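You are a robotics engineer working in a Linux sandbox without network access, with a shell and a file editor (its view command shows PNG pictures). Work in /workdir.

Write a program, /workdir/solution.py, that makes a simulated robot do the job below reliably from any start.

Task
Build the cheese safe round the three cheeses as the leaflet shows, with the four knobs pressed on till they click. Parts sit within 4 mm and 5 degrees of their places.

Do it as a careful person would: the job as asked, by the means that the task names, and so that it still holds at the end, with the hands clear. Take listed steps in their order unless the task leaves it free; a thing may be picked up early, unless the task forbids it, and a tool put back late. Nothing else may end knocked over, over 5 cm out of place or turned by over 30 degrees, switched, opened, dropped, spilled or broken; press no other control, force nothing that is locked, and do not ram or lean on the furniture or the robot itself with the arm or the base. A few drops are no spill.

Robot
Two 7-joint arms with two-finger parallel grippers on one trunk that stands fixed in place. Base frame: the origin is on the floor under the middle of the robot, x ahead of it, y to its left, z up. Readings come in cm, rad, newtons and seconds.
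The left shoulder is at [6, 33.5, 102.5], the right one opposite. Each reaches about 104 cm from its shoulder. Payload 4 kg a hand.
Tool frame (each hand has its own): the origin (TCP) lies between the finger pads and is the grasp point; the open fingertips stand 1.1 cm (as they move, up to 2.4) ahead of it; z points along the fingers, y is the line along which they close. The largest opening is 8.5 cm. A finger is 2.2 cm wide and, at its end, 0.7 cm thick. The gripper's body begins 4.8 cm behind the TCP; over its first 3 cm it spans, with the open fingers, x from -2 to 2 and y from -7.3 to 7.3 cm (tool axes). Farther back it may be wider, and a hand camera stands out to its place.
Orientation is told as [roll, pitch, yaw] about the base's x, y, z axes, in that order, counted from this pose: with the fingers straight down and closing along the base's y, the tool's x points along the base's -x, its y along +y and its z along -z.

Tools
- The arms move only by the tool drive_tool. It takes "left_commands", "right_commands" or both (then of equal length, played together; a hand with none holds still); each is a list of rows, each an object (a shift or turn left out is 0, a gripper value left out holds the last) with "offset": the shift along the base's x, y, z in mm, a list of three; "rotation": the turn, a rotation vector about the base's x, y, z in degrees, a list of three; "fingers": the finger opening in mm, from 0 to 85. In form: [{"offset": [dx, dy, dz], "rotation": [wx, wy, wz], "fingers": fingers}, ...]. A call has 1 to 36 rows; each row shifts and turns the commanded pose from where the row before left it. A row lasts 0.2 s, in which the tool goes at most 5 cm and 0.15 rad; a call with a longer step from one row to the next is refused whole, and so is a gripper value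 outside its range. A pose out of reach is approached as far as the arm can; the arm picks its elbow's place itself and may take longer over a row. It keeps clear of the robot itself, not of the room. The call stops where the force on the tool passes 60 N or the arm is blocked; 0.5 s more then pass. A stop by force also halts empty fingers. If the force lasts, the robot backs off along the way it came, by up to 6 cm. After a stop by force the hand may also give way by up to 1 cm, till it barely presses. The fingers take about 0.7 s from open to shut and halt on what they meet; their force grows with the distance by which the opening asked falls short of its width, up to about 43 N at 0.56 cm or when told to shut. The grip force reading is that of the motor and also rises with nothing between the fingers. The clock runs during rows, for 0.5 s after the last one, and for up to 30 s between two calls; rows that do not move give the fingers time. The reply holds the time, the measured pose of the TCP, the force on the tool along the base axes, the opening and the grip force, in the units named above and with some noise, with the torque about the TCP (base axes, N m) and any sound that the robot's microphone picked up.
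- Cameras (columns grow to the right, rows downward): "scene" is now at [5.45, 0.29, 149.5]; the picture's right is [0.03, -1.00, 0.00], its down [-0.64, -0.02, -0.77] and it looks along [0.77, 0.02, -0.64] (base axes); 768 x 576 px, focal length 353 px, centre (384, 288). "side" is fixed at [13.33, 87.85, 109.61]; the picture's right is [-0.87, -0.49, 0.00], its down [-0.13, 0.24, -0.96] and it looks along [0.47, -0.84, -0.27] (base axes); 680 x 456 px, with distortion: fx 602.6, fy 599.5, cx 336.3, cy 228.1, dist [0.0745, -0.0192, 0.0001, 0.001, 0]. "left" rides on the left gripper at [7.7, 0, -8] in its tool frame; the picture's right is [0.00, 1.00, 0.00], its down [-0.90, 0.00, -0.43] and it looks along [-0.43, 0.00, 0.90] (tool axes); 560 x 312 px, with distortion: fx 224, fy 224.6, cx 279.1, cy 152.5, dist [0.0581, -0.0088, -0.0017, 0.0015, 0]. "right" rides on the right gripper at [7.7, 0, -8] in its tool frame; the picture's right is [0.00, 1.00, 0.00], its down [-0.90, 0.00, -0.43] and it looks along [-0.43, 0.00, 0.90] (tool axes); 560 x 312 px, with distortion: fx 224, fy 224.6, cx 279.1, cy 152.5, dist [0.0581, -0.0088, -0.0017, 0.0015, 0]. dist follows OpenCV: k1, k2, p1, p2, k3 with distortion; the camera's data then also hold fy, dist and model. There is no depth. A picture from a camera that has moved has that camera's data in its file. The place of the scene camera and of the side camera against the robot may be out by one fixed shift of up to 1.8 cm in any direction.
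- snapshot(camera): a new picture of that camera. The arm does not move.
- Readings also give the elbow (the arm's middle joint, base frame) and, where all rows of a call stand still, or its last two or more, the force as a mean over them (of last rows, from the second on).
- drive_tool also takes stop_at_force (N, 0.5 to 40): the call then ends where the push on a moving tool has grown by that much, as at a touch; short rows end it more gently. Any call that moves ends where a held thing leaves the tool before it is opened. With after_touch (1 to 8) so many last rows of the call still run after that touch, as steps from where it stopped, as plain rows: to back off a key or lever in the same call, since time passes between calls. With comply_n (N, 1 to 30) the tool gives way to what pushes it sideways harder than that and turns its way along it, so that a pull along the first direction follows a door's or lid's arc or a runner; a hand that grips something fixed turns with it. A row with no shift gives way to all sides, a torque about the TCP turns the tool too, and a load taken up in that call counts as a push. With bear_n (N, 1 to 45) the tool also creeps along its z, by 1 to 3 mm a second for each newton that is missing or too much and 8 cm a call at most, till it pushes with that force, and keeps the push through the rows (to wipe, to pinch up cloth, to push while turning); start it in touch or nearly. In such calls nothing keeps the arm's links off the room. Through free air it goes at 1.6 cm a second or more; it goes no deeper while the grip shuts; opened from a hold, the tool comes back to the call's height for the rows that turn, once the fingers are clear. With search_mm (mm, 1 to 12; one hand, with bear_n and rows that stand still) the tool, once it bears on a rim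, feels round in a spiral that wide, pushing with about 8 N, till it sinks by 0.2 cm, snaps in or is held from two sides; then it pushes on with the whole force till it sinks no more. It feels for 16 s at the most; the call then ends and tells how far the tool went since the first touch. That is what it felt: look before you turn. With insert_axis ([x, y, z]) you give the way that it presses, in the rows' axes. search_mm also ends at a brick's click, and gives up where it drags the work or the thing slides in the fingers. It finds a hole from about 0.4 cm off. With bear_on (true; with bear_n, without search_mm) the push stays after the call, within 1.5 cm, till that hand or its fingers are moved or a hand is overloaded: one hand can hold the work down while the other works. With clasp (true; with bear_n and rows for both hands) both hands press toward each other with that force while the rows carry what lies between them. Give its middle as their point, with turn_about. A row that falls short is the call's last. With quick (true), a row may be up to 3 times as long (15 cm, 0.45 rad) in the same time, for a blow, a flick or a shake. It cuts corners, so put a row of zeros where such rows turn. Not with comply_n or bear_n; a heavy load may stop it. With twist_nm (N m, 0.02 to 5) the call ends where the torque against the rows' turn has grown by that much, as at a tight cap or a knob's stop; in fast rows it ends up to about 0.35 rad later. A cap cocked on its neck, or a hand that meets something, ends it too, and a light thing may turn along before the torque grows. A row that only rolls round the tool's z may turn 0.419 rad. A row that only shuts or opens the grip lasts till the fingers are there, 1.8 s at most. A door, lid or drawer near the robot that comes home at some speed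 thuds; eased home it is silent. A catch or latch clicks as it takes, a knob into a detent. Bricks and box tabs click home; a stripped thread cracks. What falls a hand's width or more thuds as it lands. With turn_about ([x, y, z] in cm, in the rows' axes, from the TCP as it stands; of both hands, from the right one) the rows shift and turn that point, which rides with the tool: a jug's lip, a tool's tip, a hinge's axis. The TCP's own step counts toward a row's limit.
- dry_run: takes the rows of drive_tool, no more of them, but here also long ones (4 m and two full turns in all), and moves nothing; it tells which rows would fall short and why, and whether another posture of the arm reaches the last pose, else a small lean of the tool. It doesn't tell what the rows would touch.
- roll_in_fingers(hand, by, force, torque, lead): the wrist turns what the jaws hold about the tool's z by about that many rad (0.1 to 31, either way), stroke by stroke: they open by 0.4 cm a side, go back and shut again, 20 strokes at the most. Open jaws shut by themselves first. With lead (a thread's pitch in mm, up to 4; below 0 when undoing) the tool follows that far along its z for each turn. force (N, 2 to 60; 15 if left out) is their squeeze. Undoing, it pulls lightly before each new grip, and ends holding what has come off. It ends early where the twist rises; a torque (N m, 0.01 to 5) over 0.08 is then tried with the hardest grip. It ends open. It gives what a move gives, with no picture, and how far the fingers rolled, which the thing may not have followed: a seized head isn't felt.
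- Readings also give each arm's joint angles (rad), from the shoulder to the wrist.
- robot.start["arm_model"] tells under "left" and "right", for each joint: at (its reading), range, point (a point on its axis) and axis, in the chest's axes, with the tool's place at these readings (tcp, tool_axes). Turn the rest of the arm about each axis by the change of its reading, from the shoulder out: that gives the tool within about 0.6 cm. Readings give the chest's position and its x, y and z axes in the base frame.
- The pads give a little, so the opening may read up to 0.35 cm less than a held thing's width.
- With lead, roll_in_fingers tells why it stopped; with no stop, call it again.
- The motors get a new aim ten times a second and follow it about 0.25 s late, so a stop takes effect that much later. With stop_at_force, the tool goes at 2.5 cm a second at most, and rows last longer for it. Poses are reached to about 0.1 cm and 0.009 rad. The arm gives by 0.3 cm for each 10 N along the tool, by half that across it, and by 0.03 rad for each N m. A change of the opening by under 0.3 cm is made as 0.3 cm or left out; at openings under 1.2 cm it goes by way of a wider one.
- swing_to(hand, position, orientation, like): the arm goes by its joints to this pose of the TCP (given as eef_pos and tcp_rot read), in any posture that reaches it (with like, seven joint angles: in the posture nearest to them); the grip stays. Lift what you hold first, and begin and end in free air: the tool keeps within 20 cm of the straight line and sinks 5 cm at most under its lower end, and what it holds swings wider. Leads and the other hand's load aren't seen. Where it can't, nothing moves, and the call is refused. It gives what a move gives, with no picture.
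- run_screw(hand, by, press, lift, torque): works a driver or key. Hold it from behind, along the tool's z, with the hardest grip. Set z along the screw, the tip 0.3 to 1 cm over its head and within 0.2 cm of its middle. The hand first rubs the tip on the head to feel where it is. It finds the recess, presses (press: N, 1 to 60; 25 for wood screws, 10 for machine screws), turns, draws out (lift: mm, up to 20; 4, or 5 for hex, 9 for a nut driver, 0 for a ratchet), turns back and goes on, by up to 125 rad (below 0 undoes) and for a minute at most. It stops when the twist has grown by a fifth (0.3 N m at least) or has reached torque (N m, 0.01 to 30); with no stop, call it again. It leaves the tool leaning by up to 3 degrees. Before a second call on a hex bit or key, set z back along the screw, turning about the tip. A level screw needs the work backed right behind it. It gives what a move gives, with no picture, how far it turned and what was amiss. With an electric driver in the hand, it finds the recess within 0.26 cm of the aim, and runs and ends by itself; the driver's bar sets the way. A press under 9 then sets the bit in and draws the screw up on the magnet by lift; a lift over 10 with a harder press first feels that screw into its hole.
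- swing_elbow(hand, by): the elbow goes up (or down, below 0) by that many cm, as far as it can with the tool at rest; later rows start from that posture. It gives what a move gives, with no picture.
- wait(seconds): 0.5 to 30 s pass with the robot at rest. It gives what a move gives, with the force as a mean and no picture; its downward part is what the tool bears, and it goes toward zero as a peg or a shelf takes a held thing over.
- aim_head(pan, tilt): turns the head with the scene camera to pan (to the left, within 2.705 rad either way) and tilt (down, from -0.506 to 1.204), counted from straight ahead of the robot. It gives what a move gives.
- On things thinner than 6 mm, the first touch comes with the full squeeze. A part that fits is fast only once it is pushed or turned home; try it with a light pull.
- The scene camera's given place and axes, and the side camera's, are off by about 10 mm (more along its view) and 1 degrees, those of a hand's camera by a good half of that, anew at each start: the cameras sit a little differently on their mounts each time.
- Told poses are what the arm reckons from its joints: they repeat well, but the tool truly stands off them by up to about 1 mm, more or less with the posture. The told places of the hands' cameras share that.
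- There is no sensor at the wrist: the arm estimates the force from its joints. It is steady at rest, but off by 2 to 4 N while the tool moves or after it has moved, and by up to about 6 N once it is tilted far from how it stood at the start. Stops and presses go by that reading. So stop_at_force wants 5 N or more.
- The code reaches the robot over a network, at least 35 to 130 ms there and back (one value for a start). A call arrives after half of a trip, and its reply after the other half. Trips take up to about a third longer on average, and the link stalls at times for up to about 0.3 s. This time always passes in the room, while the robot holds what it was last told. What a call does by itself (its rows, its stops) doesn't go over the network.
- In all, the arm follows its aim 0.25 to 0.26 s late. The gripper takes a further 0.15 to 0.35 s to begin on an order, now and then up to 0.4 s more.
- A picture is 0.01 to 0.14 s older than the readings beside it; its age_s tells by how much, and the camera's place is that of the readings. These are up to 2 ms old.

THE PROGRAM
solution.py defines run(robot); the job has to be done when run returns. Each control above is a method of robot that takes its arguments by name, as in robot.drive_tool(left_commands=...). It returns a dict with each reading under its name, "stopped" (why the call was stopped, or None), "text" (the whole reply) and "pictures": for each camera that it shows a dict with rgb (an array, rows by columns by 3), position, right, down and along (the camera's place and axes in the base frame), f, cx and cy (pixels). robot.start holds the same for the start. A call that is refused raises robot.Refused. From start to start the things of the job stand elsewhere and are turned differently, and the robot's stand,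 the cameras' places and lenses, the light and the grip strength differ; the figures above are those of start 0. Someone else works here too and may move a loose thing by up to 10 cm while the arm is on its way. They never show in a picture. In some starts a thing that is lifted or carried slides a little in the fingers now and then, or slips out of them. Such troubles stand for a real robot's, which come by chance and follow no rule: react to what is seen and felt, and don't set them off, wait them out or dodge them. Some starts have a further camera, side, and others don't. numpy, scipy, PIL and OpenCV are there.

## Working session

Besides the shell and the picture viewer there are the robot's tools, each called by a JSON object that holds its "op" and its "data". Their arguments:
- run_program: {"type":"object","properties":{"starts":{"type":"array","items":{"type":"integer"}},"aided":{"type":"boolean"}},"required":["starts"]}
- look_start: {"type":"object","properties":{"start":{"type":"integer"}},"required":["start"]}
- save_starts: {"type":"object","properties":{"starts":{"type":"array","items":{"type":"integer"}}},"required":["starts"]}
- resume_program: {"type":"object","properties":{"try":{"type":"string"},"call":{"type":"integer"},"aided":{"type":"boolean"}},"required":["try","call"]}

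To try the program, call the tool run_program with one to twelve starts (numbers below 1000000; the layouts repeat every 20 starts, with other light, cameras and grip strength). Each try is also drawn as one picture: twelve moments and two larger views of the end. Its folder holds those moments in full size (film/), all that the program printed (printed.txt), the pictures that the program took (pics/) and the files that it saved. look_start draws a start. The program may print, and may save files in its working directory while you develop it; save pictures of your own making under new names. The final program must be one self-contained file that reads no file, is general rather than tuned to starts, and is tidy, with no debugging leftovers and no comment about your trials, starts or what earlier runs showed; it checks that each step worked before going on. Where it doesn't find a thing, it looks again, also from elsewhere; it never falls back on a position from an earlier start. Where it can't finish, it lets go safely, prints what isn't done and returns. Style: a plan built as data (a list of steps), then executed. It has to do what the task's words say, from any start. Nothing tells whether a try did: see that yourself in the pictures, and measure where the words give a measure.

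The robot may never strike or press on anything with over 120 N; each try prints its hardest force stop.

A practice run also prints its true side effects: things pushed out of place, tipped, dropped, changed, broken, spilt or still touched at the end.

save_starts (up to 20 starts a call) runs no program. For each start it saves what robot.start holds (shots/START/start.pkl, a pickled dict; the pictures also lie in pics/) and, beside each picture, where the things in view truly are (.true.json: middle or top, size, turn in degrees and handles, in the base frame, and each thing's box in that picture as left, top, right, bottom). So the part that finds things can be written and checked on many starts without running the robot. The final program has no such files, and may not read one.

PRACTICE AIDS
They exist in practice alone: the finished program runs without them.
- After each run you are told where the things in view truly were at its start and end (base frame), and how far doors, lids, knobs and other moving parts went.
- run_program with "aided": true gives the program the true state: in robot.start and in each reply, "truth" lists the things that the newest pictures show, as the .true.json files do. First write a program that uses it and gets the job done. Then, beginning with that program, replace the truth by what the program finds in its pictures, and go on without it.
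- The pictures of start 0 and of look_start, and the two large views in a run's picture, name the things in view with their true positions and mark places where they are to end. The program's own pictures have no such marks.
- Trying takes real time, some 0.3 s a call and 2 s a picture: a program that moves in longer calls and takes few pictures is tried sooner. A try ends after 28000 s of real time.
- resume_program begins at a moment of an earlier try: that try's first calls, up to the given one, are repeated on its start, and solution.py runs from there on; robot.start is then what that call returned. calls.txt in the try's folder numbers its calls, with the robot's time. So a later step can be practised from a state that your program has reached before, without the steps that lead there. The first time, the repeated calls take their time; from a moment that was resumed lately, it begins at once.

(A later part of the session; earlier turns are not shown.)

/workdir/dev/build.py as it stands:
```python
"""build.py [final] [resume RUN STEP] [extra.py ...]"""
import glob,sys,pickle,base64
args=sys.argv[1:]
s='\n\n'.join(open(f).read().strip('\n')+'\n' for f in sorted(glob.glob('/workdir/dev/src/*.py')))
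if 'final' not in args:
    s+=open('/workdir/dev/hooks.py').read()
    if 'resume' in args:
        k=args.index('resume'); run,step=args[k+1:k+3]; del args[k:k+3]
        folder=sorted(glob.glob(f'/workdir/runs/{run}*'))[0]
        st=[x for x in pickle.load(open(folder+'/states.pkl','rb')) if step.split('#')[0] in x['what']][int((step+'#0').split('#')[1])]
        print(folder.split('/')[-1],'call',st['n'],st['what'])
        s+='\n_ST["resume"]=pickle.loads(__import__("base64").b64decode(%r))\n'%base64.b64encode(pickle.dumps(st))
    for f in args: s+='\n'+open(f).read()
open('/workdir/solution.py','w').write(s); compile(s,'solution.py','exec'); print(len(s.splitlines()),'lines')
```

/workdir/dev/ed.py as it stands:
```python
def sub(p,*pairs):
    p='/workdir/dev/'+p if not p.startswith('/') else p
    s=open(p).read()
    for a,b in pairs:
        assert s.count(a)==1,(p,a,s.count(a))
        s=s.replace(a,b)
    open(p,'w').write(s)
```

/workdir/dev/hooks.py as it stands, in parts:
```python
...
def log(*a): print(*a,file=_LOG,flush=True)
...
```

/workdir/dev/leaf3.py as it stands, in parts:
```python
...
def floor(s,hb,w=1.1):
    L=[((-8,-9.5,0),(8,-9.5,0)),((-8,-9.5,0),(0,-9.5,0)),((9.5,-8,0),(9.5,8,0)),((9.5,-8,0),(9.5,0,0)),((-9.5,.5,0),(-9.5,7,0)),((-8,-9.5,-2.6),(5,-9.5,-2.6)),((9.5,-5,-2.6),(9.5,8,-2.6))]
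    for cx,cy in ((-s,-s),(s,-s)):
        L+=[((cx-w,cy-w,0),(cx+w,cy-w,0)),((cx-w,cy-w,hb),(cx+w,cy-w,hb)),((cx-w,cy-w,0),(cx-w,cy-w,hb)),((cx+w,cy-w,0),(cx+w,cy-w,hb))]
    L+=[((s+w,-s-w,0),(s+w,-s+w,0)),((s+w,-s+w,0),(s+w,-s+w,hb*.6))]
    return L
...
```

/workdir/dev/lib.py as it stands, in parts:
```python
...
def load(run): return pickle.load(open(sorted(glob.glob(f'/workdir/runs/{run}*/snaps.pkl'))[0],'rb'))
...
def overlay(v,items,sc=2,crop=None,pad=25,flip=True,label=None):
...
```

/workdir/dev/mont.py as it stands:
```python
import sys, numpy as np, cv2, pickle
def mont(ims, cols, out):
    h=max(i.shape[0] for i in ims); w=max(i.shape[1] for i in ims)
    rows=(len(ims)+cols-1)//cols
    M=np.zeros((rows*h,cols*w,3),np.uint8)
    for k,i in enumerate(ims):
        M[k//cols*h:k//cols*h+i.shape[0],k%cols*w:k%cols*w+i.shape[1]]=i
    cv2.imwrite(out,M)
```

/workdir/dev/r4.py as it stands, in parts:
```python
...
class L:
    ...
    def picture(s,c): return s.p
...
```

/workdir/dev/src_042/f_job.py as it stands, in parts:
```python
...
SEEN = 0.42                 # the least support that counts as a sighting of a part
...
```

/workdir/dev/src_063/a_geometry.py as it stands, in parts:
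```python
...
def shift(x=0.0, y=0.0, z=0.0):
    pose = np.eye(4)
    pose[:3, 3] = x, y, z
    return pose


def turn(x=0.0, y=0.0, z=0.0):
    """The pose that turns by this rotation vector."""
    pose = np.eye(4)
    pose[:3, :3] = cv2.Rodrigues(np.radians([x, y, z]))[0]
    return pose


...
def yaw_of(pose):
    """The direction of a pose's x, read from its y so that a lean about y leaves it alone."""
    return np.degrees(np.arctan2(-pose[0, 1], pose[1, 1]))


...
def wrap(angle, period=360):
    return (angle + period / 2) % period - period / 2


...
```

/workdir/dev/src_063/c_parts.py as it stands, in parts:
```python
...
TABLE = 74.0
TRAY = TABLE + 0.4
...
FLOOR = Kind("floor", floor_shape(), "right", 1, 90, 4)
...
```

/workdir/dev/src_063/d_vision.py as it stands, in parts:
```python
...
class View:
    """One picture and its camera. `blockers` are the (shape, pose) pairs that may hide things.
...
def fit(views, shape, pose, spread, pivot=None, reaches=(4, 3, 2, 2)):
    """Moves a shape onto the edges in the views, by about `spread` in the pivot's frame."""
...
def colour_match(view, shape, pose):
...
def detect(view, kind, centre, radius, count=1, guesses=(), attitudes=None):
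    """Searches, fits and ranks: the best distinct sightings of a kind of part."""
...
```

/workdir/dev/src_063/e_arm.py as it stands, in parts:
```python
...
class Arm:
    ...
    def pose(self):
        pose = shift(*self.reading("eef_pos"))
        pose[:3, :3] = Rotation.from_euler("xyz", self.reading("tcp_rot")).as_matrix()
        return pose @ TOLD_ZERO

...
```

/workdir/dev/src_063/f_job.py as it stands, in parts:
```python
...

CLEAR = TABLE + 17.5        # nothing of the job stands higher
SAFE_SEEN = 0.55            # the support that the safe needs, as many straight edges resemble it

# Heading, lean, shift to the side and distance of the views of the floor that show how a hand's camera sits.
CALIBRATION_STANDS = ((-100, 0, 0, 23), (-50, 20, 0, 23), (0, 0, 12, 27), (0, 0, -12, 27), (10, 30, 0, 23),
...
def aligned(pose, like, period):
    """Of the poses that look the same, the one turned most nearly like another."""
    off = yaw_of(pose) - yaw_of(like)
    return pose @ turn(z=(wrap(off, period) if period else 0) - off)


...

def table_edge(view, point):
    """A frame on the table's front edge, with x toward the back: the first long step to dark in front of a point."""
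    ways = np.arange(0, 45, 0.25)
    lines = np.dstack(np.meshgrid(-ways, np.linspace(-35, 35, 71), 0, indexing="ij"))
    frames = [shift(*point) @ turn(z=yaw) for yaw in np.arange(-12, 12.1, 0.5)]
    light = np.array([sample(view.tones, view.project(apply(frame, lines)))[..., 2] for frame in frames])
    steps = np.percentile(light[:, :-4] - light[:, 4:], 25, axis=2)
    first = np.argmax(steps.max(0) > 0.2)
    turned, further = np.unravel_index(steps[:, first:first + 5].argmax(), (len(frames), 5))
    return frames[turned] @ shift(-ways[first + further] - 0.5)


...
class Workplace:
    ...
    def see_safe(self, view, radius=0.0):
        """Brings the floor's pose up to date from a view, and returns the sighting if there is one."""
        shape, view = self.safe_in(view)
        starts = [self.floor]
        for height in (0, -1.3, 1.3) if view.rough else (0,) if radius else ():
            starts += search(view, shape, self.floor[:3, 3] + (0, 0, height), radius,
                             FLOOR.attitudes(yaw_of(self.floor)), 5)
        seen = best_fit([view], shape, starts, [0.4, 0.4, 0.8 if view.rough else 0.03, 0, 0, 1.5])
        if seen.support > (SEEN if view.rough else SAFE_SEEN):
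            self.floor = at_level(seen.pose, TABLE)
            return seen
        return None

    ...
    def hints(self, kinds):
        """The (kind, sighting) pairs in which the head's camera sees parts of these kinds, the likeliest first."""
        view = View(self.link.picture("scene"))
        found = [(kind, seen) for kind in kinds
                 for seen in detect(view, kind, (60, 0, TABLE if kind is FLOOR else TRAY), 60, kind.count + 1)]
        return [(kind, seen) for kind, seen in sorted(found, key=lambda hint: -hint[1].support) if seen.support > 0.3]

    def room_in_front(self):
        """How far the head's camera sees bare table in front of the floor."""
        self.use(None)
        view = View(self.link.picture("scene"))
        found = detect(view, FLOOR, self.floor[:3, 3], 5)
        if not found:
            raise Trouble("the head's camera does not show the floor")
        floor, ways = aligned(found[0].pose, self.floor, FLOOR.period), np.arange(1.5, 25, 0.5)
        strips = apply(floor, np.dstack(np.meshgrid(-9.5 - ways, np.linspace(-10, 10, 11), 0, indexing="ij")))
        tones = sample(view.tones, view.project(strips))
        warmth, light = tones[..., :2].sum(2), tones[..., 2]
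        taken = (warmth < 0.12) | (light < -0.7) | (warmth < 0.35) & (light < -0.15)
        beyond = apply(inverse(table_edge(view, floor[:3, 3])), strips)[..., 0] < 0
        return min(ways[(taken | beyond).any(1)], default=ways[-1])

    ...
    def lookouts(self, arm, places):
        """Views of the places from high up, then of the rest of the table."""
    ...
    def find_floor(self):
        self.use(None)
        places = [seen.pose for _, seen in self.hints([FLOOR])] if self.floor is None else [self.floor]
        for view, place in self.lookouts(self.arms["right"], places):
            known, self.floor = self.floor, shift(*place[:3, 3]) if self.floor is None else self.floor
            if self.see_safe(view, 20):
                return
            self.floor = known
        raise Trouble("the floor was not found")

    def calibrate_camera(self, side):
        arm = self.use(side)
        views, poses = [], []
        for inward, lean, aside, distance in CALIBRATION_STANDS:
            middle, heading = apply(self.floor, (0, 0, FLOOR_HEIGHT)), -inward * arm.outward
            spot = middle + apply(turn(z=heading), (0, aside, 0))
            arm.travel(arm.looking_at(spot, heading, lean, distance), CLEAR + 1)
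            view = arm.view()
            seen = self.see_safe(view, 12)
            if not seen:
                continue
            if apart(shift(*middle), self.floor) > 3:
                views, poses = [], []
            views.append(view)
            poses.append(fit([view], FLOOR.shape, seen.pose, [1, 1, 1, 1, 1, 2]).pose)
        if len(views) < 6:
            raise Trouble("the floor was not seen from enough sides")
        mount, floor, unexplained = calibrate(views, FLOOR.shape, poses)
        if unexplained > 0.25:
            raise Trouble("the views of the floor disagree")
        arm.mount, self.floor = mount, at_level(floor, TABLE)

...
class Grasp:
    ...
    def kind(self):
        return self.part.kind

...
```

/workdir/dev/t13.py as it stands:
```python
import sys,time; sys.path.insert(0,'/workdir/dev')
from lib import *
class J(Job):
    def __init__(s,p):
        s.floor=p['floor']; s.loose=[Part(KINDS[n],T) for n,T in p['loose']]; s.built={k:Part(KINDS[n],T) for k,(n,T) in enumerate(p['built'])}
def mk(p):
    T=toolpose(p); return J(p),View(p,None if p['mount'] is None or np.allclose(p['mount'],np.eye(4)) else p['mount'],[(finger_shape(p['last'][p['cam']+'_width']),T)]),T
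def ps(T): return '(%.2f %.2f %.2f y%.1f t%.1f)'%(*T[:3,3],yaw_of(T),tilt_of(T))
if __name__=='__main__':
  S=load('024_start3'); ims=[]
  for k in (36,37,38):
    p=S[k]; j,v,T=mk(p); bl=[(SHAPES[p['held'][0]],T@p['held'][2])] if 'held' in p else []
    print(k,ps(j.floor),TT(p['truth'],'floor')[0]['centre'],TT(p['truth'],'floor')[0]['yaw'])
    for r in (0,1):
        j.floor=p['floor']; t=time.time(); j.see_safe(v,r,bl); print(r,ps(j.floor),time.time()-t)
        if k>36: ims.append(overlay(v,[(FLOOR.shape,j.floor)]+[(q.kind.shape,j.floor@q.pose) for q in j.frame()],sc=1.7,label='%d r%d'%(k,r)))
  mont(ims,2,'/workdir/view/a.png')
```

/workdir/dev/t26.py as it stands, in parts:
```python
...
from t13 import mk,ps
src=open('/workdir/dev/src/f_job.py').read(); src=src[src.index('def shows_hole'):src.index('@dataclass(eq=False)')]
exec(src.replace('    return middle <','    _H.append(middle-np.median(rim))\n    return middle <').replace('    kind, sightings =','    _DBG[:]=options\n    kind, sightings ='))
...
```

```bash
cd /workdir; cat > dev/t50.py <<'E'
import sys; sys.path.insert(0,'/workdir/dev')
from lib import *
S=load('063_start608'); ims=[]
v=View(S[0])
for s in detect(v,FLOOR,(60,0,TABLE),60,3): print('head',s.pose[:3,3],yaw_of(s.pose),s.support, fit([v],FLOOR.shape,s.pose,[.4,.4,.8,0,0,1.5]).support, colour_match(v,FLOOR.shape,s.pose))
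ims.append(overlay(v,[(FLOOR.shape,s.pose) for s in detect(v,FLOOR,(60,0,TABLE),60,2)],sc=1.5))
for k in (1,2): ims.append(overlay(View(S[k]),[(FLOOR.shape,S[3]['floor'])],sc=1.2))
mont(ims,2,'/workdir/view/a.png')
E
python3 dev/t50.py; grep -h -A4 "p0 hints" runs/06[13]_*/log.txt runs/059*/log.txt runs/057*/log.txt runs/049*/log.txt| grep -E "p0 hints|p[12] safe" | cut -c1-100 | head -120
```

```text
head [58.879 30.275 73.998] -9.833955717484299 0.5264230666802889 0.5844750868630658 0.8225613552341994
head [53.122  3.463 73.956] 17.080477994383557 0.40562941965587623 0.48831486736430924 0.673227785786681
head [ 40.945 -41.353  73.973] -30.42508796770825 0.3712639475263852 0.3931336551984166 0.8045357971743605
  p0 hints ['floor 54,5:0.90', 'floor 55,33:0.48']
  p1 safe True (54.02 6.13 74.00 y-6.3 t0.0) 0.81 0.81 0.81 0.81 0.80 []
  p0 hints ['floor 55,6:0.48', 'floor 56,40:0.32']
  p1 safe True (53.19 6.18 74.00 y1.7 t0.0) 0.84 0.83 0.83 0.83 0.83 []
  p0 hints ['floor 62,3:0.61', 'floor 66,33:0.42']
  p1 safe True (62.48 3.05 74.00 y-11.9 t0.0) 0.87 0.87 0.87 0.87 0.87 []
  p0 hints ['floor 68,1:0.93', 'floor 71,34:0.47']
  p1 safe True (67.26 3.16 74.00 y-13.3 t0.0) 0.88 0.88 0.88 0.88 0.88 []
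  p0 hints ['floor 53,1:0.86', 'floor 56,32:0.45']
  p1 safe True (53.97 2.66 74.00 y25.5 t0.0) 0.80 0.80 0.80 0.80 0.80 []
  p0 hints ['floor 70,-4:0.68', 'floor 71,25:0.44']
  p1 safe True (68.43 -6.49 74.00 y1.6 t0.0) 0.83 0.82 0.82 0.82 0.82 []
  p0 hints ['floor 59,-5:0.90', 'floor 60,26:0.42']
  p1 safe True (58.08 -4.45 74.00 y-14.8 t0.0) 0.77 0.77 0.76 0.76 0.76 []
  p0 hints ['floor 59,30:0.53', 'floor 54,4:0.43']
  p1 safe False (58.88 30.27 73.99 y-0.0 t0.0) 0.38 0.38 0.38 0.38 0.38 []
  p2 safe True (63.25 33.80 74.00 y-15.0 t0.0) 0.53 0.53 0.53 0.51 0.50 []
  p0 hints ['floor 53,-5:0.90', 'floor 54,26:0.39']
  p1 safe True (53.94 -4.88 74.00 y-1.3 t0.0) 0.84 0.84 0.84 0.84 0.84 []
  p0 hints ['floor 54,5:0.95', 'floor 55,37:0.46']
  p1 safe True (53.56 5.81 74.00 y1.5 t0.0) 0.82 0.82 0.82 0.82 0.82 []
  p0 hints ['floor 53,6:0.94', 'floor 57,38:0.49']
  p1 safe True (53.27 4.95 74.00 y7.8 t0.0) 0.78 0.78 0.78 0.78 0.78 []
  p0 hints ['floor 53,5:0.92', 'floor 52,33:0.48']
  p1 safe True (53.89 6.29 74.00 y-6.9 t0.0) 0.77 0.77 0.77 0.77 0.77 []
  p0 hints ['floor 59,-0:0.83', 'floor 61,28:0.45']
  p1 safe True (56.82 0.84 74.00 y21.5 t0.0) 0.81 0.81 0.81 0.81 0.81 []
  p0 hints ['floor 55,-8:0.88', 'floor 58,28:0.46']
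  p1 safe True (53.90 -5.62 74.00 y10.8 t0.0) 0.79 0.79 0.79 0.79 0.79 []
  p0 hints ['floor 63,2:0.92', 'floor 66,34:0.50']
  p1 safe True (62.48 4.15 74.00 y-12.0 t0.0) 0.85 0.85 0.85 0.85 0.85 []
  p0 hints ['floor 63,1:0.95', 'floor 65,29:0.50']
  p1 safe True (62.71 0.67 74.00 y-1.9 t0.0) 0.85 0.85 0.85 0.85 0.85 []
  p0 hints ['floor 50,-8:0.88', 'floor 50,20:0.42']
  p1 safe True (49.21 -9.46 74.00 y-21.6 t0.0) 0.85 0.85 0.85 0.84 0.84 []
  p0 hints ['floor 69,-2:0.86', 'floor 72,28:0.43']
  p1 safe True (67.55 -2.76 74.00 y-0.4 t0.0) 0.91 0.91 0.91 0.90 0.90 []
  p0 hints ['floor 52,-9:0.69', 'floor 55,23:0.46']
  p1 safe True (51.76 -6.68 74.00 y4.7 t0.0) 0.85 0.85 0.85 0.85 0.85 []
  p0 hints ['floor 55,6:0.48', 'floor 56,40:0.32']
  p1 safe True (53.22 6.15 74.00 y1.7 t0.0) 0.83 0.83 0.83 0.83 0.83 []
  p0 hints ['floor 49,-7:0.83', 'floor 49,21:0.44']
  p1 safe True (48.83 -8.94 74.00 y-21.9 t0.0) 0.85 0.85 0.85 0.85 0.85 []
  p0 hints ['floor 62,3:0.61', 'floor 66,33:0.42']
  p1 safe True (62.47 3.05 74.00 y-11.8 t0.0) 0.85 0.85 0.85 0.85 0.85 []
  p0 hints ['floor 49,-7:0.68', 'floor 57,-51:0.51']
  p1 safe True (48.73 -9.23 74.00 y-21.7 t0.0) 0.87 0.87 0.87 0.87 0.87 []
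  p0 hints ['floor 68,1:0.93', 'floor 71,34:0.47']
  p1 safe True (67.27 3.16 74.00 y-13.3 t0.0) 0.88 0.88 0.88 0.88 0.88 []
  p0 hints ['floor 53,1:0.85', 'floor 57,32:0.43']
  p1 safe True (53.96 2.66 74.00 y25.5 t0.0) 0.83 0.83 0.83 0.83 0.83 []
  p0 hints ['floor 63,5:0.90', 'floor 67,38:0.47']
  p1 safe True (62.74 4.80 74.00 y0.6 t0.0) 0.91 0.91 0.91 0.91 0.91 []
  p0 hints ['floor 54,-8:0.88', 'floor 57,24:0.37']
  p1 safe True (51.61 -6.77 74.00 y4.3 t0.0) 0.87 0.87 0.87 0.87 0.87 []
  p0 hints ['floor 70,-4:0.68', 'floor 71,25:0.44']
  p1 safe True (68.44 -6.52 74.00 y1.6 t0.0) 0.82 0.82 0.82 0.82 0.82 []
  p0 hints ['floor 49,0:0.88', 'floor 49,30:0.45']
  p1 safe True (48.41 -1.37 74.00 y-3.9 t0.0) 0.92 0.92 0.91 0.91 0.91 []
  p0 hints ['floor 52,-5:0.69', 'floor 56,22:0.41']
  p1 safe True (53.58 -8.68 74.00 y7.9 t0.0) 0.90 0.90 0.90 0.90 0.90 []
  p0 hints ['floor 52,-9:0.67', 'floor 55,23:0.45']
  p1 safe True (51.76 -6.69 74.00 y4.7 t0.0) 0.83 0.83 0.83 0.83 0.83 []
  p0 hints ['floor 75,-2:0.53', 'floor 76,30:0.46']
  p1 safe True (68.64 -5.89 74.00 y1.5 t0.0) 0.71 0.71 0.71 0.71 0.71 []
  p0 hints ['floor 69,2:0.89', 'floor 72,37:0.49']
  p1 safe True (67.05 2.03 74.00 y-14.6 t0.0) 0.90 0.90 0.90 0.90 0.90 []
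  p0 hints ['floor 54,-7:0.75', 'floor 65,-53:0.46']
  p1 safe True (53.23 -7.68 74.00 y7.8 t0.0) 0.92 0.92 0.92 0.92 0.92 []
  p0 hints ['floor 59,3:0.66', 'floor 63,30:0.46']
  p1 safe True (56.91 5.28 74.00 y6.3 t0.0) 0.77 0.77 0.77 0.76 0.76 []
  p0 hints ['floor 48,-9:0.90', 'floor 58,-60:0.47']
  p1 safe True (49.34 -9.47 74.00 y-22.2 t0.0) 0.77 0.76 0.76 0.76 0.76 []
  p0 hints ['floor 54,-8:0.90', 'floor 57,19:0.49']
  p1 safe True (52.79 -7.27 74.00 y7.0 t0.0) 0.89 0.89 0.89 0.89 0.89 []
  p0 hints ['floor 48,-1:0.92', 'floor 48,29:0.44']
  p1 safe True (48.78 -0.61 74.00 y-5.1 t0.0) 0.86 0.86 0.86 0.86 0.86 []
  p0 hints ['floor 62,3:0.63', 'floor 65,32:0.45']
  p1 safe True (62.47 3.04 74.00 y-11.8 t0.0) 0.86 0.86 0.85 0.85 0.85 []
  p0 hints ['floor 66,-3:0.79', 'floor 70,28:0.47']
  p1 safe True (67.41 -2.56 74.00 y-0.3 t0.0) 0.76 0.76 0.76 0.76 0.76 []
  p0 hints ['floor 70,-6:0.67', 'floor 70,24:0.51']
  p1 safe True (68.87 -6.15 74.00 y1.5 t0.0) 0.89 0.89 0.89 0.89 0.89 []
  p0 hints ['floor 57,1:0.52', 'floor 57,27:0.41']
  p1 safe True (57.74 0.52 74.00 y21.6 t0.0) 0.83 0.82 0.82 0.82 0.82 []
  p0 hints ['floor 69,3:0.95', 'floor 71,35:0.44']
  p1 safe True (67.39 2.85 74.00 y-14.3 t0.0) 0.90 0.90 0.90 0.90 0.90 []
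  p0 hints ['floor 55,3:0.54', 'floor 59,37:0.42']
  p1 safe True (54.28 1.40 74.00 y25.3 t0.0) 0.80 0.80 0.80 0.80 0.80 []
  p0 hints ['floor 65,4:0.65', 'floor 66,37:0.42']
  p1 safe True (61.68 5.52 74.00 y1.5 t0.0) 0.82 0.82 0.82 0.82 0.82 []
  p0 hints ['floor 51,-7:0.86', 'floor 53,25:0.46']
  p1 safe True (51.70 -6.46 74.00 y4.1 t0.0) 0.81 0.81 0.81 0.81 0.81 []
  p2 safe True (52.28 -6.98 74.00 y4.4 t0.0) 0.86 0.86 0.86 0.86 0.86 []
  p0 hints ['floor 71,-7:0.79', 'floor 71,23:0.49']
  p1 safe True (68.16 -6.68 74.00 y1.5 t0.0) 0.85 0.85 0.85 0.85 0.85 []
  p0 hints ['floor 53,-9:0.90', 'floor 67,-59:0.43']
  p1 safe True (52.54 -7.35 74.00 y7.8 t0.0) 0.85 0.85 0.85 0.85 0.85 []
  p2 safe True (53.10 -8.17 74.00 y7.7 t0.0) 0.84 0.84 0.84 0.84 0.84 []
  p0 hints ['floor 58,-5:0.89', 'floor 58,27:0.48']
  p1 safe True (58.39 -4.79 74.00 y-16.0 t0.0) 0.81 0.80 0.80 0.80 0.80 []
  p2 safe True (58.72 -5.25 74.00 y-15.5 t0.0) 0.85 0.85 0.85 0.85 0.85 []
  p0 hints ['floor 59,4:0.91', 'floor 64,33:0.49']
  p1 safe True (57.26 4.88 74.00 y6.2 t0.0) 0.90 0.89 0.89 0.89 0.89 []
  p0 hints ['floor 51,-3:0.85', 'floor 53,28:0.46']
  p1 safe True (53.45 -5.82 74.00 y-1.2 t0.0) 0.87 0.87 0.87 0.87 0.87 []
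  p2 safe True (54.52 -4.80 74.00 y-1.9 t0.0) 0.88 0.88 0.88 0.88 0.88 []
  p0 hints ['floor 55,6:0.49', 'floor 55,36:0.39']
  p1 safe True (53.22 6.15 74.00 y1.7 t0.0) 0.82 0.82 0.82 0.82 0.82 []
  p2 safe True (53.31 5.63 74.00 y2.1 t0.0) 0.84 0.84 0.84 0.84 0.84 []
  p0 hints ['floor 52,7:0.91', 'floor 58,36:0.47']
  p1 safe True (53.47 5.26 74.00 y8.5 t0.0) 0.86 0.86 0.86 0.86 0.86 []
  p2 safe True (52.91 4.39 74.00 y7.9 t0.0) 0.89 0.89 0.89 0.89 0.89 []
  p0 hints ['floor 53,4:0.82', 'floor 54,32:0.38']
  p1 safe True (54.49 5.39 74.00 y-6.5 t0.0) 0.79 0.79 0.79 0.79 0.78 []
  p2 safe True (54.17 5.28 74.00 y-6.4 t0.0) 0.80 0.80 0.79 0.79 0.79 []
```

View /workdir/view/a.png

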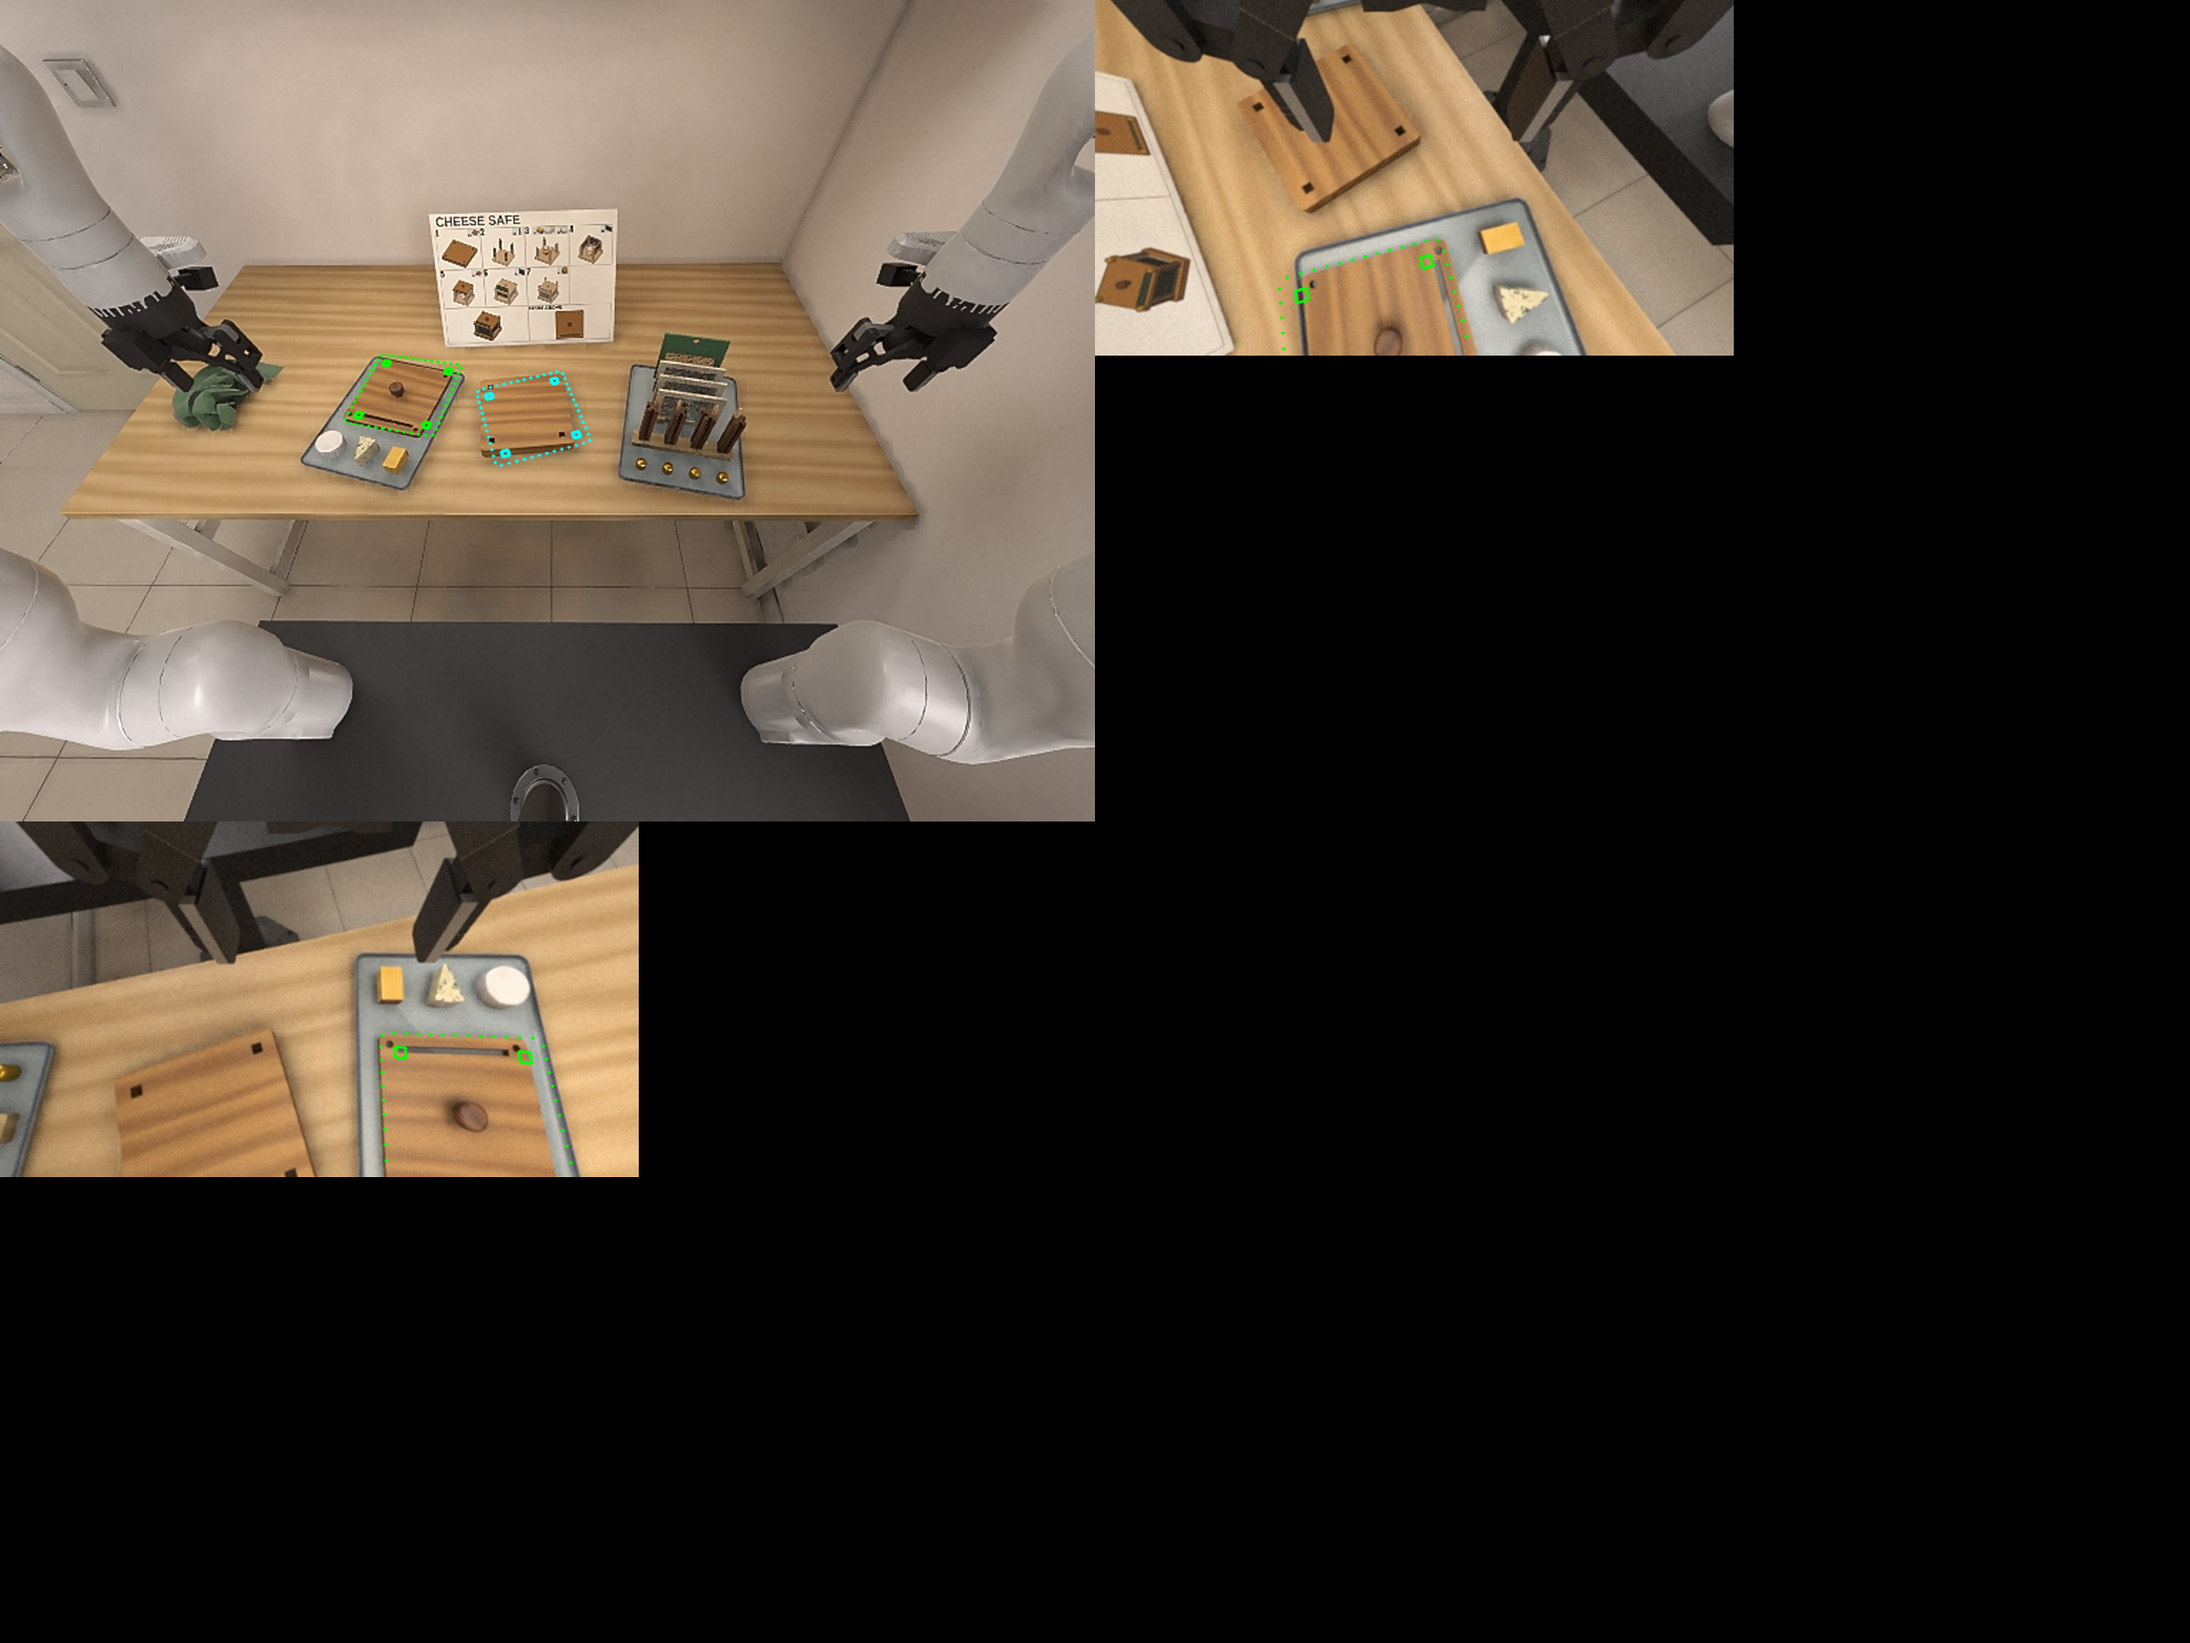

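```bash
cd /workdir; cat > dev/t51.py <<'E'
import glob,re,numpy as np
first=[];cal=[]
for f in sorted(glob.glob('/workdir/runs/0[456]*/log.txt')):
    if '608' in f: continue
    step=''
    for l in open(f):
        if l.startswith('=='): step=l
        m=re.match(r'\s+p\d+ safe (True|False) \(.*?\) ([\d.]+)',l)
        if m:
            if 'find the floor' in step: first.append((float(m[2]),f[14:28]))
            if 'calibrate' in step or 'bring' in step: cal.append((float(m[2]),f[14:28],m[1]))
print(len(first),sorted(first)[:12]); print(len(cal),sorted(cal)[:40])
E
python3 dev/t51.py; python3 - <<'E'
import pickle
S=pickle.load(open('/workdir/dev/scenes.pkl','rb')); print(type(S),len(S)); x=S[0]; print(type(x), x.keys() if hasattr(x,'keys') else [type(a) for a in x])
E
grep -l scenes.pkl dev/*.py
```

```text
109 [(0.71, '057_start1004/'), (0.72, '046_start64/lo'), (0.75, '048_start100/l'), (0.76, '044_start44/lo'), (0.76, '057_start458/l'), (0.77, '042_start40/lo'), (0.77, '042_start49/lo'), (0.77, '057_start208/l'), (0.77, '057_start37/lo'), (0.77, '063_start607/l'), (0.77, '063_start612/l'), (0.78, '063_start611/l')]
1631 [(0.32, '057_start455/l', 'False'), (0.36, '057_start464/l', 'False'), (0.59, '050_start142/l', 'True'), (0.72, '057_start1004/', 'True'), (0.73, '057_start1004/', 'True'), (0.73, '057_start37/lo', 'True'), (0.73, '063_start612/l', 'True'), (0.74, '044_start47/lo', 'True'), (0.74, '057_start1004/', 'True'), (0.74, '057_start1004/', 'True'), (0.74, '057_start1004/', 'True'), (0.74, '057_start1004/', 'True'), (0.74, '059_start1003/', 'True'), (0.74, '063_start612/l', 'True'), (0.74, '063_start612/l', 'True'), (0.74, '063_start613/l', 'True'), (0.75, '057_start1003/', 'True'), (0.75, '059_start455/l', 'True'), (0.75, '063_start612/l', 'True'), (0.75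, '063_start612/l', 'True'), (0.76, '044_start44/lo', 'True'), (0.76, '044_start44/lo', 'True'), (0.76, '044_start44/lo', 'True'), (0.76, '044_start47/lo', 'True'), (0.76, '057_start458/l', 'True'), (0.76, '059_start1003/', 'True'), (0.76, '059_start605/l', 'True'), (0.76, '063_start612/l', 'True'), (0.77, '042_start49/lo', 'True'), (0.77, '044_start44/lo', 'True'), (0.77, '044_start47/lo', 'True'), (0.77, '044_start47/lo', 'True'), (0.77, '050_start147/l', 'True'), (0.77, '057_start208/l', 'True'), (0.77, '057_start458/l', 'True'), (0.77, '059_start1003/', 'True'), (0.77, '059_start1003/', 'True'), (0.77, '061_start455/l', 'True'), (0.77, '063_start607/l', 'True'), (0.77, '063_start613/l', 'True')]
<class 'dict'> 92
dev/r2.py
dev/r3.py
dev/r4.py
dev/r5.py
dev/w3.py
dev/w4.pyTraceback (most recent call last):
  File "<stdin>", line 2, in <module>
KeyError: 0
```

```bash
cd /workdir; cat dev/r5.py | head -30; python3 - <<'E'
import pickle
S=pickle.load(open('/workdir/dev/scenes.pkl','rb')); k=list(S)[:5]; print(k); x=S[k[0]]; print(type(x), x.keys() if hasattr(x,'keys') else [type(a) for a in x])
E
```

```text
from t13 import *
from r1 import room as old
out=pickle.load(open('/workdir/dev/scenes.pkl','rb'))
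ims=[]
for n in out:
    if int(n.split('start')[1])%20==11 or n=='057_start464':
        for p in out[n]:
            v=View(p); f=detect(v,FLOOR,p['floor'][:3,3],8)[0]
            r,im,f,w,l=old(dict(p,floor=aligned(f.pose,p['floor'],90))); ims.append(im); print(n,r); print(w.min(1)[:36].round(2)); print(l.min(1)[:36].round(2))
mont(ims,3,'/workdir/view/a.png')
['042_start40', '042_start41', '042_start42', '042_start43', '042_start48']
<class 'list'> [<class 'dict'>, <class 'dict'>, <class 'dict'>]
```

```bash
cd /workdir; cat > dev/t52.py <<'E'
import sys,time; sys.path.insert(0,'/workdir/dev')
from lib import *
out=pickle.load(open('/workdir/dev/scenes.pkl','rb'))
items=[(n,v[0]) for n,v in out.items()]
S=load('063_start608'); p=dict(S[0]); p['floor']=shift(57.3,4.9,74)@turn(z=6.3); items=[('608',p)]+items
seen=set()
for n,p in items:
    key=n.split('start')[-1]
    if key in seen or p['floor'] is None: continue
    seen.add(key)
    v=View(p); row=[]
    for h in (0,-2,2):
        f=detect(v,FLOOR,(*p['floor'][:2,3],TABLE+h),8)
        row.append('%.2f(%4.1f %4.1f %5.1f)'%(f[0].support,*(f[0].pose-p['floor'])[:2,3],wrap(yaw_of(f[0].pose)-yaw_of(p['floor']),90)) if f else 'none')
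    if float(row[0][:4].replace('none','0'))<0.75: print(n,*row,flush=True)
E
time python3 dev/t52.py
```

```text
608 0.47(-2.3 -0.3  -1.2) 0.68(-1.1  0.1  -0.7) 0.45(-5.0 -0.7  -1.2)
042_start41 0.60(-1.0 -0.9  -0.1) 0.92( 0.3 -1.1  -0.1) 0.41(-4.2 -1.2  -7.7)
042_start43 0.74(-0.1 -1.3  -0.5) 0.92( 1.0 -1.6  -0.5) 0.44(-3.1 -1.8   8.0)
042_start50 0.58( 0.3 -0.8   0.9) 0.93( 2.1 -0.3   1.0) 0.42(-1.6 -1.2   0.8)
042_start53 0.74(-1.4 -0.2   0.3) 0.94( 0.0 -0.4   0.3) 0.44(-3.8 -2.0  11.1)
042_start57 0.68( 0.3  2.4  -0.1) 0.92( 1.2  2.2  -0.2) 0.40(-2.5  3.5  -8.0)
044_start46 0.64(-0.4  2.1   2.0) 0.42(-0.6  0.8 -10.3) 0.89(-1.4  2.3   1.9)
044_start54 0.69( 1.2  1.9  -1.2) 0.88( 2.2  1.7  -1.3) 0.35(-3.0  1.3  -0.6)
049_start121 0.54( 0.9  1.6   0.7) 0.46( 2.1  1.8   0.9) 0.90(-0.2  1.5   0.8)
049_start122 0.65( 3.5 -1.6  -0.6) 0.46( 5.1 -1.1   0.4) 0.89( 2.1 -1.7  -0.6)
049_start130 0.50( 1.5 -0.3  -0.2) 0.39( 1.3 -1.0 -11.8) 0.88( 0.4 -0.4  -0.1)
050_start139 0.57(-0.4 -0.5   0.3) 0.87( 0.9 -0.5   0.1) 0.37(-3.4 -0.9  -1.0)
050_start147 0.58( 3.2 -1.3  -0.3) 0.47( 3.2 -1.8 -11.4) 0.88( 2.0 -1.1  -0.3)
057_start1003 0.68( 0.4 -2.7  -0.8) 0.46( 1.5 -2.6  -0.3) 0.87(-0.7 -2.4  -0.6)
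057_start1004 0.50( 4.7  3.3  -0.0) 0.45( 5.0  3.8  11.3) 0.83( 3.2  3.4   0.8)
057_start208 0.65( 2.2 -2.0   0.1) 0.45( 2.2 -3.1 -11.4) 0.92( 1.0 -2.1  -0.0)
057_start455 0.63(-0.3 -0.1  -0.7) 0.95( 1.2  0.2  -0.7) 0.42(-4.6  1.2  -0.1)
057_start464 0.67( 0.9  0.6   0.6) 0.44( 1.2 -0.5 -10.7) 0.92(-0.5  0.7   0.5)
057_start473 0.53(-1.1  0.6   0.7) 0.90( 0.2  0.4   0.9) 0.42(-4.0  0.7   0.7)
059_start604 0.67( 1.7  2.2   0.6) 0.47( 1.3  0.6 -15.8) 0.89( 0.2  2.3   0.6)
059_start606 0.69(-2.0  3.4   0.1) 0.89(-0.9  3.2   0.1) 0.38(-4.9  2.7   8.6)
real	0m39.159s
user	0m38.343s
sys	0m0.460s
```

```bash
cd /workdir/dev; cat ed.py; python3 - <<'E'
from ed import sub
sub('src/f_job.py',
('''SAFE_SEEN = 0.55            # the support that the safe needs, as many straight edges resemble it
''','''SAFE_SEEN = 0.55            # the support that the safe needs, as many straight edges resemble it
FLOOR_SEEN = 0.62           # the same for the bare floor while its height is in doubt, as the roof resembles it
'''),
('''        if seen.support > (SEEN if view.rough else SAFE_SEEN):''','''        if seen.support > (FLOOR_SEEN if view.rough else SAFE_SEEN):'''),
('''def table_edge(view, point):''','''def floors_in(view, centre, radius):
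    """What may be the floor in a rough view from afar, the likeliest first."""
    found = [seen for height in (0, 1.5, -1.5, 3, -3)
             for seen in detect(view, FLOOR, (*centre[:2], TABLE + height), radius, 2) if seen.support > 0.3]
    return [seen.pose for seen in sorted(found, key=lambda seen: -seen.support)]


def table_edge(view, point):'''),
('''        found = [(kind, seen) for kind in kinds
                 for seen in detect(view, kind, (60, 0, TABLE if kind is FLOOR else TRAY), 60, kind.count + 1)]
''','''        found = [(kind, seen) for kind in kinds for seen in detect(view, kind, (*AHEAD, TRAY), 60, kind.count + 1)]
'''),
('''        found = detect(view, FLOOR, self.floor[:3, 3], 5)
''','''        found = floors_in(view, self.floor[:3, 3], 6)
'''),
('''aligned(found[0].pose, self.floor, FLOOR.period), np.arange(1.5''','''aligned(found[0], self.floor, FLOOR.period), np.arange(1.5'''),
('''        places = [seen.pose for _, seen in self.hints([FLOOR])] if self.floor is None else [self.floor]
        for view, place in self.lookouts(self.arms["right"], places):
            known, self.floor = self.floor, shift(*place[:3, 3]) if self.floor is None else self.floor
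            if self.see_safe(view, 20):
                return
            self.floor = known
''','''        known, places = self.floor, floors_in(View(self.link.picture("scene")), AHEAD, 60)
        for view, place in self.lookouts(self.arms["right"], places):
            self.floor = shift(*place[:2, 3], TABLE) @ turn(z=0 if known is None else yaw_of(known))
            if self.see_safe(view, 20):
                return
            self.floor = known
'''),
('''        if len(views) < 6:
            raise''','''        if len(views) < 6:
            self.find_floor()
            raise'''),
('''CLEAR = TABLE + 17.5 ''','''AHEAD = (60, 0)             # the middle of what the arms reach of the table
CLEAR = TABLE + 17.5 '''),
)
E
grep -n "find_floor" src/*.py; cat r1.py | head -30; cat r4.py | head -40
```

```text
def sub(p,*pairs):
    p='/workdir/dev/'+p if not p.startswith('/') else p
    s=open(p).read()
    for a,b in pairs:
        assert s.count(a)==1,(p,a,s.count(a))
        s=s.replace(a,b)
    open(p,'w').write(s)
src/f_job.py:225:    def find_floor(self):
src/f_job.py:251:            self.find_floor()
src/f_job.py:509:            self.find_floor()
src/g_plan.py:46:    Step("find the floor", Job.find_floor),
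from t13 import *
def room(p, draw=False):
    view=View(p); floor=p['floor']
    found = detect(view, FLOOR, floor[:3, 3], 5)
    ways = np.arange(1.5, 25, 0.5)
    strips = np.dstack(np.meshgrid(-9.5 - ways, np.linspace(-10, 10, 11), 0, indexing="ij"))
    px=view.project(apply(aligned(found[0].pose, floor, FLOOR.period), strips))
    tones = sample(view.tones, px)
    warmth, light = tones[..., :2].sum(2), tones[..., 2] - np.median(tones[:4, :, 2])
    other = (warmth < 0.12) | (light < -0.6) | (warmth < np.median(warmth[:4]) - 0.14) & (light < -0.15)
    r=min(ways[other.any(1)], default=ways[-1])
    im=view.image[:,:,::-1].clip(0,255).astype(np.uint8); c=px.reshape(-1,2).mean(0).astype(int)
    sc=3; o=np.clip(c-(110,110),0,(768-220,576-190)); im=cv2.resize(im[o[1]:o[1]+190,o[0]:o[0]+220],None,fx=sc,fy=sc,interpolation=cv2.INTER_CUBIC)
    for q,b in zip(px.reshape(-1,2),other.ravel()): cv2.circle(im,tuple(((q-o+.5)*sc).astype(int).tolist()),1,(0,0,255) if b else (0,255,0),-1)
    cv2.putText(im,'%.1f'%r,(5,18),0,.6,(0,255,255),1)
    return r,im,found[0],warmth,light
if __name__=='__main__':
  ims=[]
  for run in ('060_start600','060_start455','057_start455'):
    S=load(run)
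    for k,p in enumerate(S):
        if p['cam']=='scene' and p['floor'] is not None and k<12 :
            r,im,f,w,l=room(p); ims.append(im); print(run,k,p['name'],r,ps(f.pose),'%.2f'%f.support,ps(p['floor']))
            print('  w',w.min(1)[:24].round(2)); print('  l',l.min(1)[:24].round(2))
  mont(ims,3,'/workdir/view/a.png')
from t13 import *
from r1 import room as old
out=pickle.load(open('/workdir/dev/scenes.pkl','rb'))
class L:
    def __init__(s,p): s.p=p
    def picture(s,c): return s.p
res={}
for n in sorted(out,key=lambda n:int(n.split('start')[1])%20):
    for p in out[n]:
        j=J(p); j.link=L(p); j.use=lambda x:None
        v=View(p); f=detect(v,FLOOR,p['floor'][:3,3],8)[0]; j.floor=aligned(f.pose,p['floor'],90)
        e=table_edge(v,f.pose[:3,3]); g=apply(inverse(e)@j.floor,[(-9.5,10,0),(-9.5,-10,0)])[:,0].min()
        res.setdefault(int(n.split('start')[1])%20,[]).append('%.1f/%.1f/%.1f'%(j.room_in_front(),g,old(dict(p,floor=j.floor))[0]))
for k in res: print(k,*res[k])
```

```bash
cd /workdir/dev; cat > r6.py <<'E'
from t13 import *
out=pickle.load(open('/workdir/dev/scenes.pkl','rb'))
class L:
    def __init__(s,p): s.p=p
    def picture(s,c): return s.p
res={}
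new=floors_in; import lib
old=lambda v,c,r:[s.pose for s in detect(v,FLOOR,c,5)]
done=set()
for n in sorted(out,key=lambda n:int(n.split('start')[1])%20):
    if n.split('start')[1] in done: continue
    done.add(n.split('start')[1])
    for p in out[n][:1]:
        j=J(p); j.link=L(p); j.use=lambda x:None; r=[]
        for f in (old,new):
            lib.floors_in=f; r.append(j.room_in_front())
        res.setdefault(int(n.split('start')[1])%20,[]).append('%.1f/%.1f(x%.0f)'%(*r,p['floor'][0,3]))
for k in res: print(k,*res[k])
E
time python3 r6.py
```

```text
0 11.5/11.5(x67) 12.0/11.5(x67) 12.0/12.0(x67) 11.5/11.5(x67) 12.0/11.5(x68) 12.0/11.5(x67) 11.5/12.0(x67)
1 12.0/13.0(x54) 13.5/12.5(x54) 12.5/13.0(x54)
2 13.5/13.0(x62) 14.0/13.5(x62) 13.5/13.5(x62) 13.0/13.0(x63)
3 12.5/13.0(x52) 13.0/13.0(x52) 13.0/12.5(x52) 13.0/13.0(x52)
4 14.5/14.5(x68) 14.5/15.0(x68) 15.5/15.0(x68) 14.5/15.0(x69) 15.5/15.0(x69) 15.0/15.0(x69) 15.5/15.0(x68)
5 14.0/14.0(x49) 14.0/14.0(x48) 13.5/14.0(x48) 13.5/14.0(x48) 14.0/14.0(x49) 14.0/14.0(x48)
6 13.0/13.0(x53) 12.5/12.5(x53) 12.5/12.5(x53) 12.5/12.5(x53) 12.5/13.0(x54)
7 12.5/13.0(x58) 12.5/12.5(x58) 13.5/13.0(x58)
8 12.5/12.5(x56) 12.5/12.5(x57) 13.0/13.0(x57)
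9 14.5/14.5(x54) 14.5/15.0(x54) 14.5/15.0(x53) 14.5/14.5(x54)
10 13.5/14.5(x52) 15.0/14.5(x53)
11 13.0/13.0(x53) 13.0/13.0(x53)
12 14.0/14.0(x53) 14.0/14.0(x54) 14.0/14.5(x54)
13 10.5/11.0(x58) 11.5/11.5(x57) 10.5/11.5(x58)
14 13.5/14.0(x54) 13.5/14.0(x55)
15 11.5/11.5(x63) 12.0/12.0(x62) 11.0/12.0(x62)
16 14.0/14.0(x62) 14.5/14.0(x64) 14.0/14.5(x64)
17 12.5/12.5(x49) 12.5/13.0(x49) 12.5/13.0(x49) 13.0/13.0(x49)
18 13.5/13.0(x67) 13.0/13.0(x67) 13.0/13.0(x67)
19 14.5/15.0(x64) 14.0/14.5(x64)
real	1m29.099s
user	1m27.240s
sys	0m1.766s
```

```bash
cd /workdir; python3 dev/build.py final; cp -r dev/src dev/src_064; awk 'length>120' solution.py | wc -l; python3 -m pyflakes solution.py 2>&1 | head; grep -n "open(\|pickle\|truth" solution.py; sed -n 1,30p solution.py
```

```text
2137 lines
0
python3.13: No module named pyflakes
"""Builds the cheese safe round the three cheeses, as its leaflet shows.

Lengths are in cm and angles in degrees. A pose is a 4 x 4 matrix in the base frame.
"""
import copy
import itertools
from collections.abc import Callable
from dataclasses import dataclass, replace
from functools import cache

import cv2
import numpy as np
from scipy.spatial import ConvexHull
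from scipy.spatial.transform import Rotation


# ---------------------------------------------------------------- poses

def shift(x=0.0, y=0.0, z=0.0):
    pose = np.eye(4)
    pose[:3, 3] = x, y, z
    return pose


def turn(x=0.0, y=0.0, z=0.0):
    """The pose that turns by this rotation vector."""
    pose = np.eye(4)
    pose[:3, :3] = cv2.Rodrigues(np.radians([x, y, z]))[0]
    return pose
```

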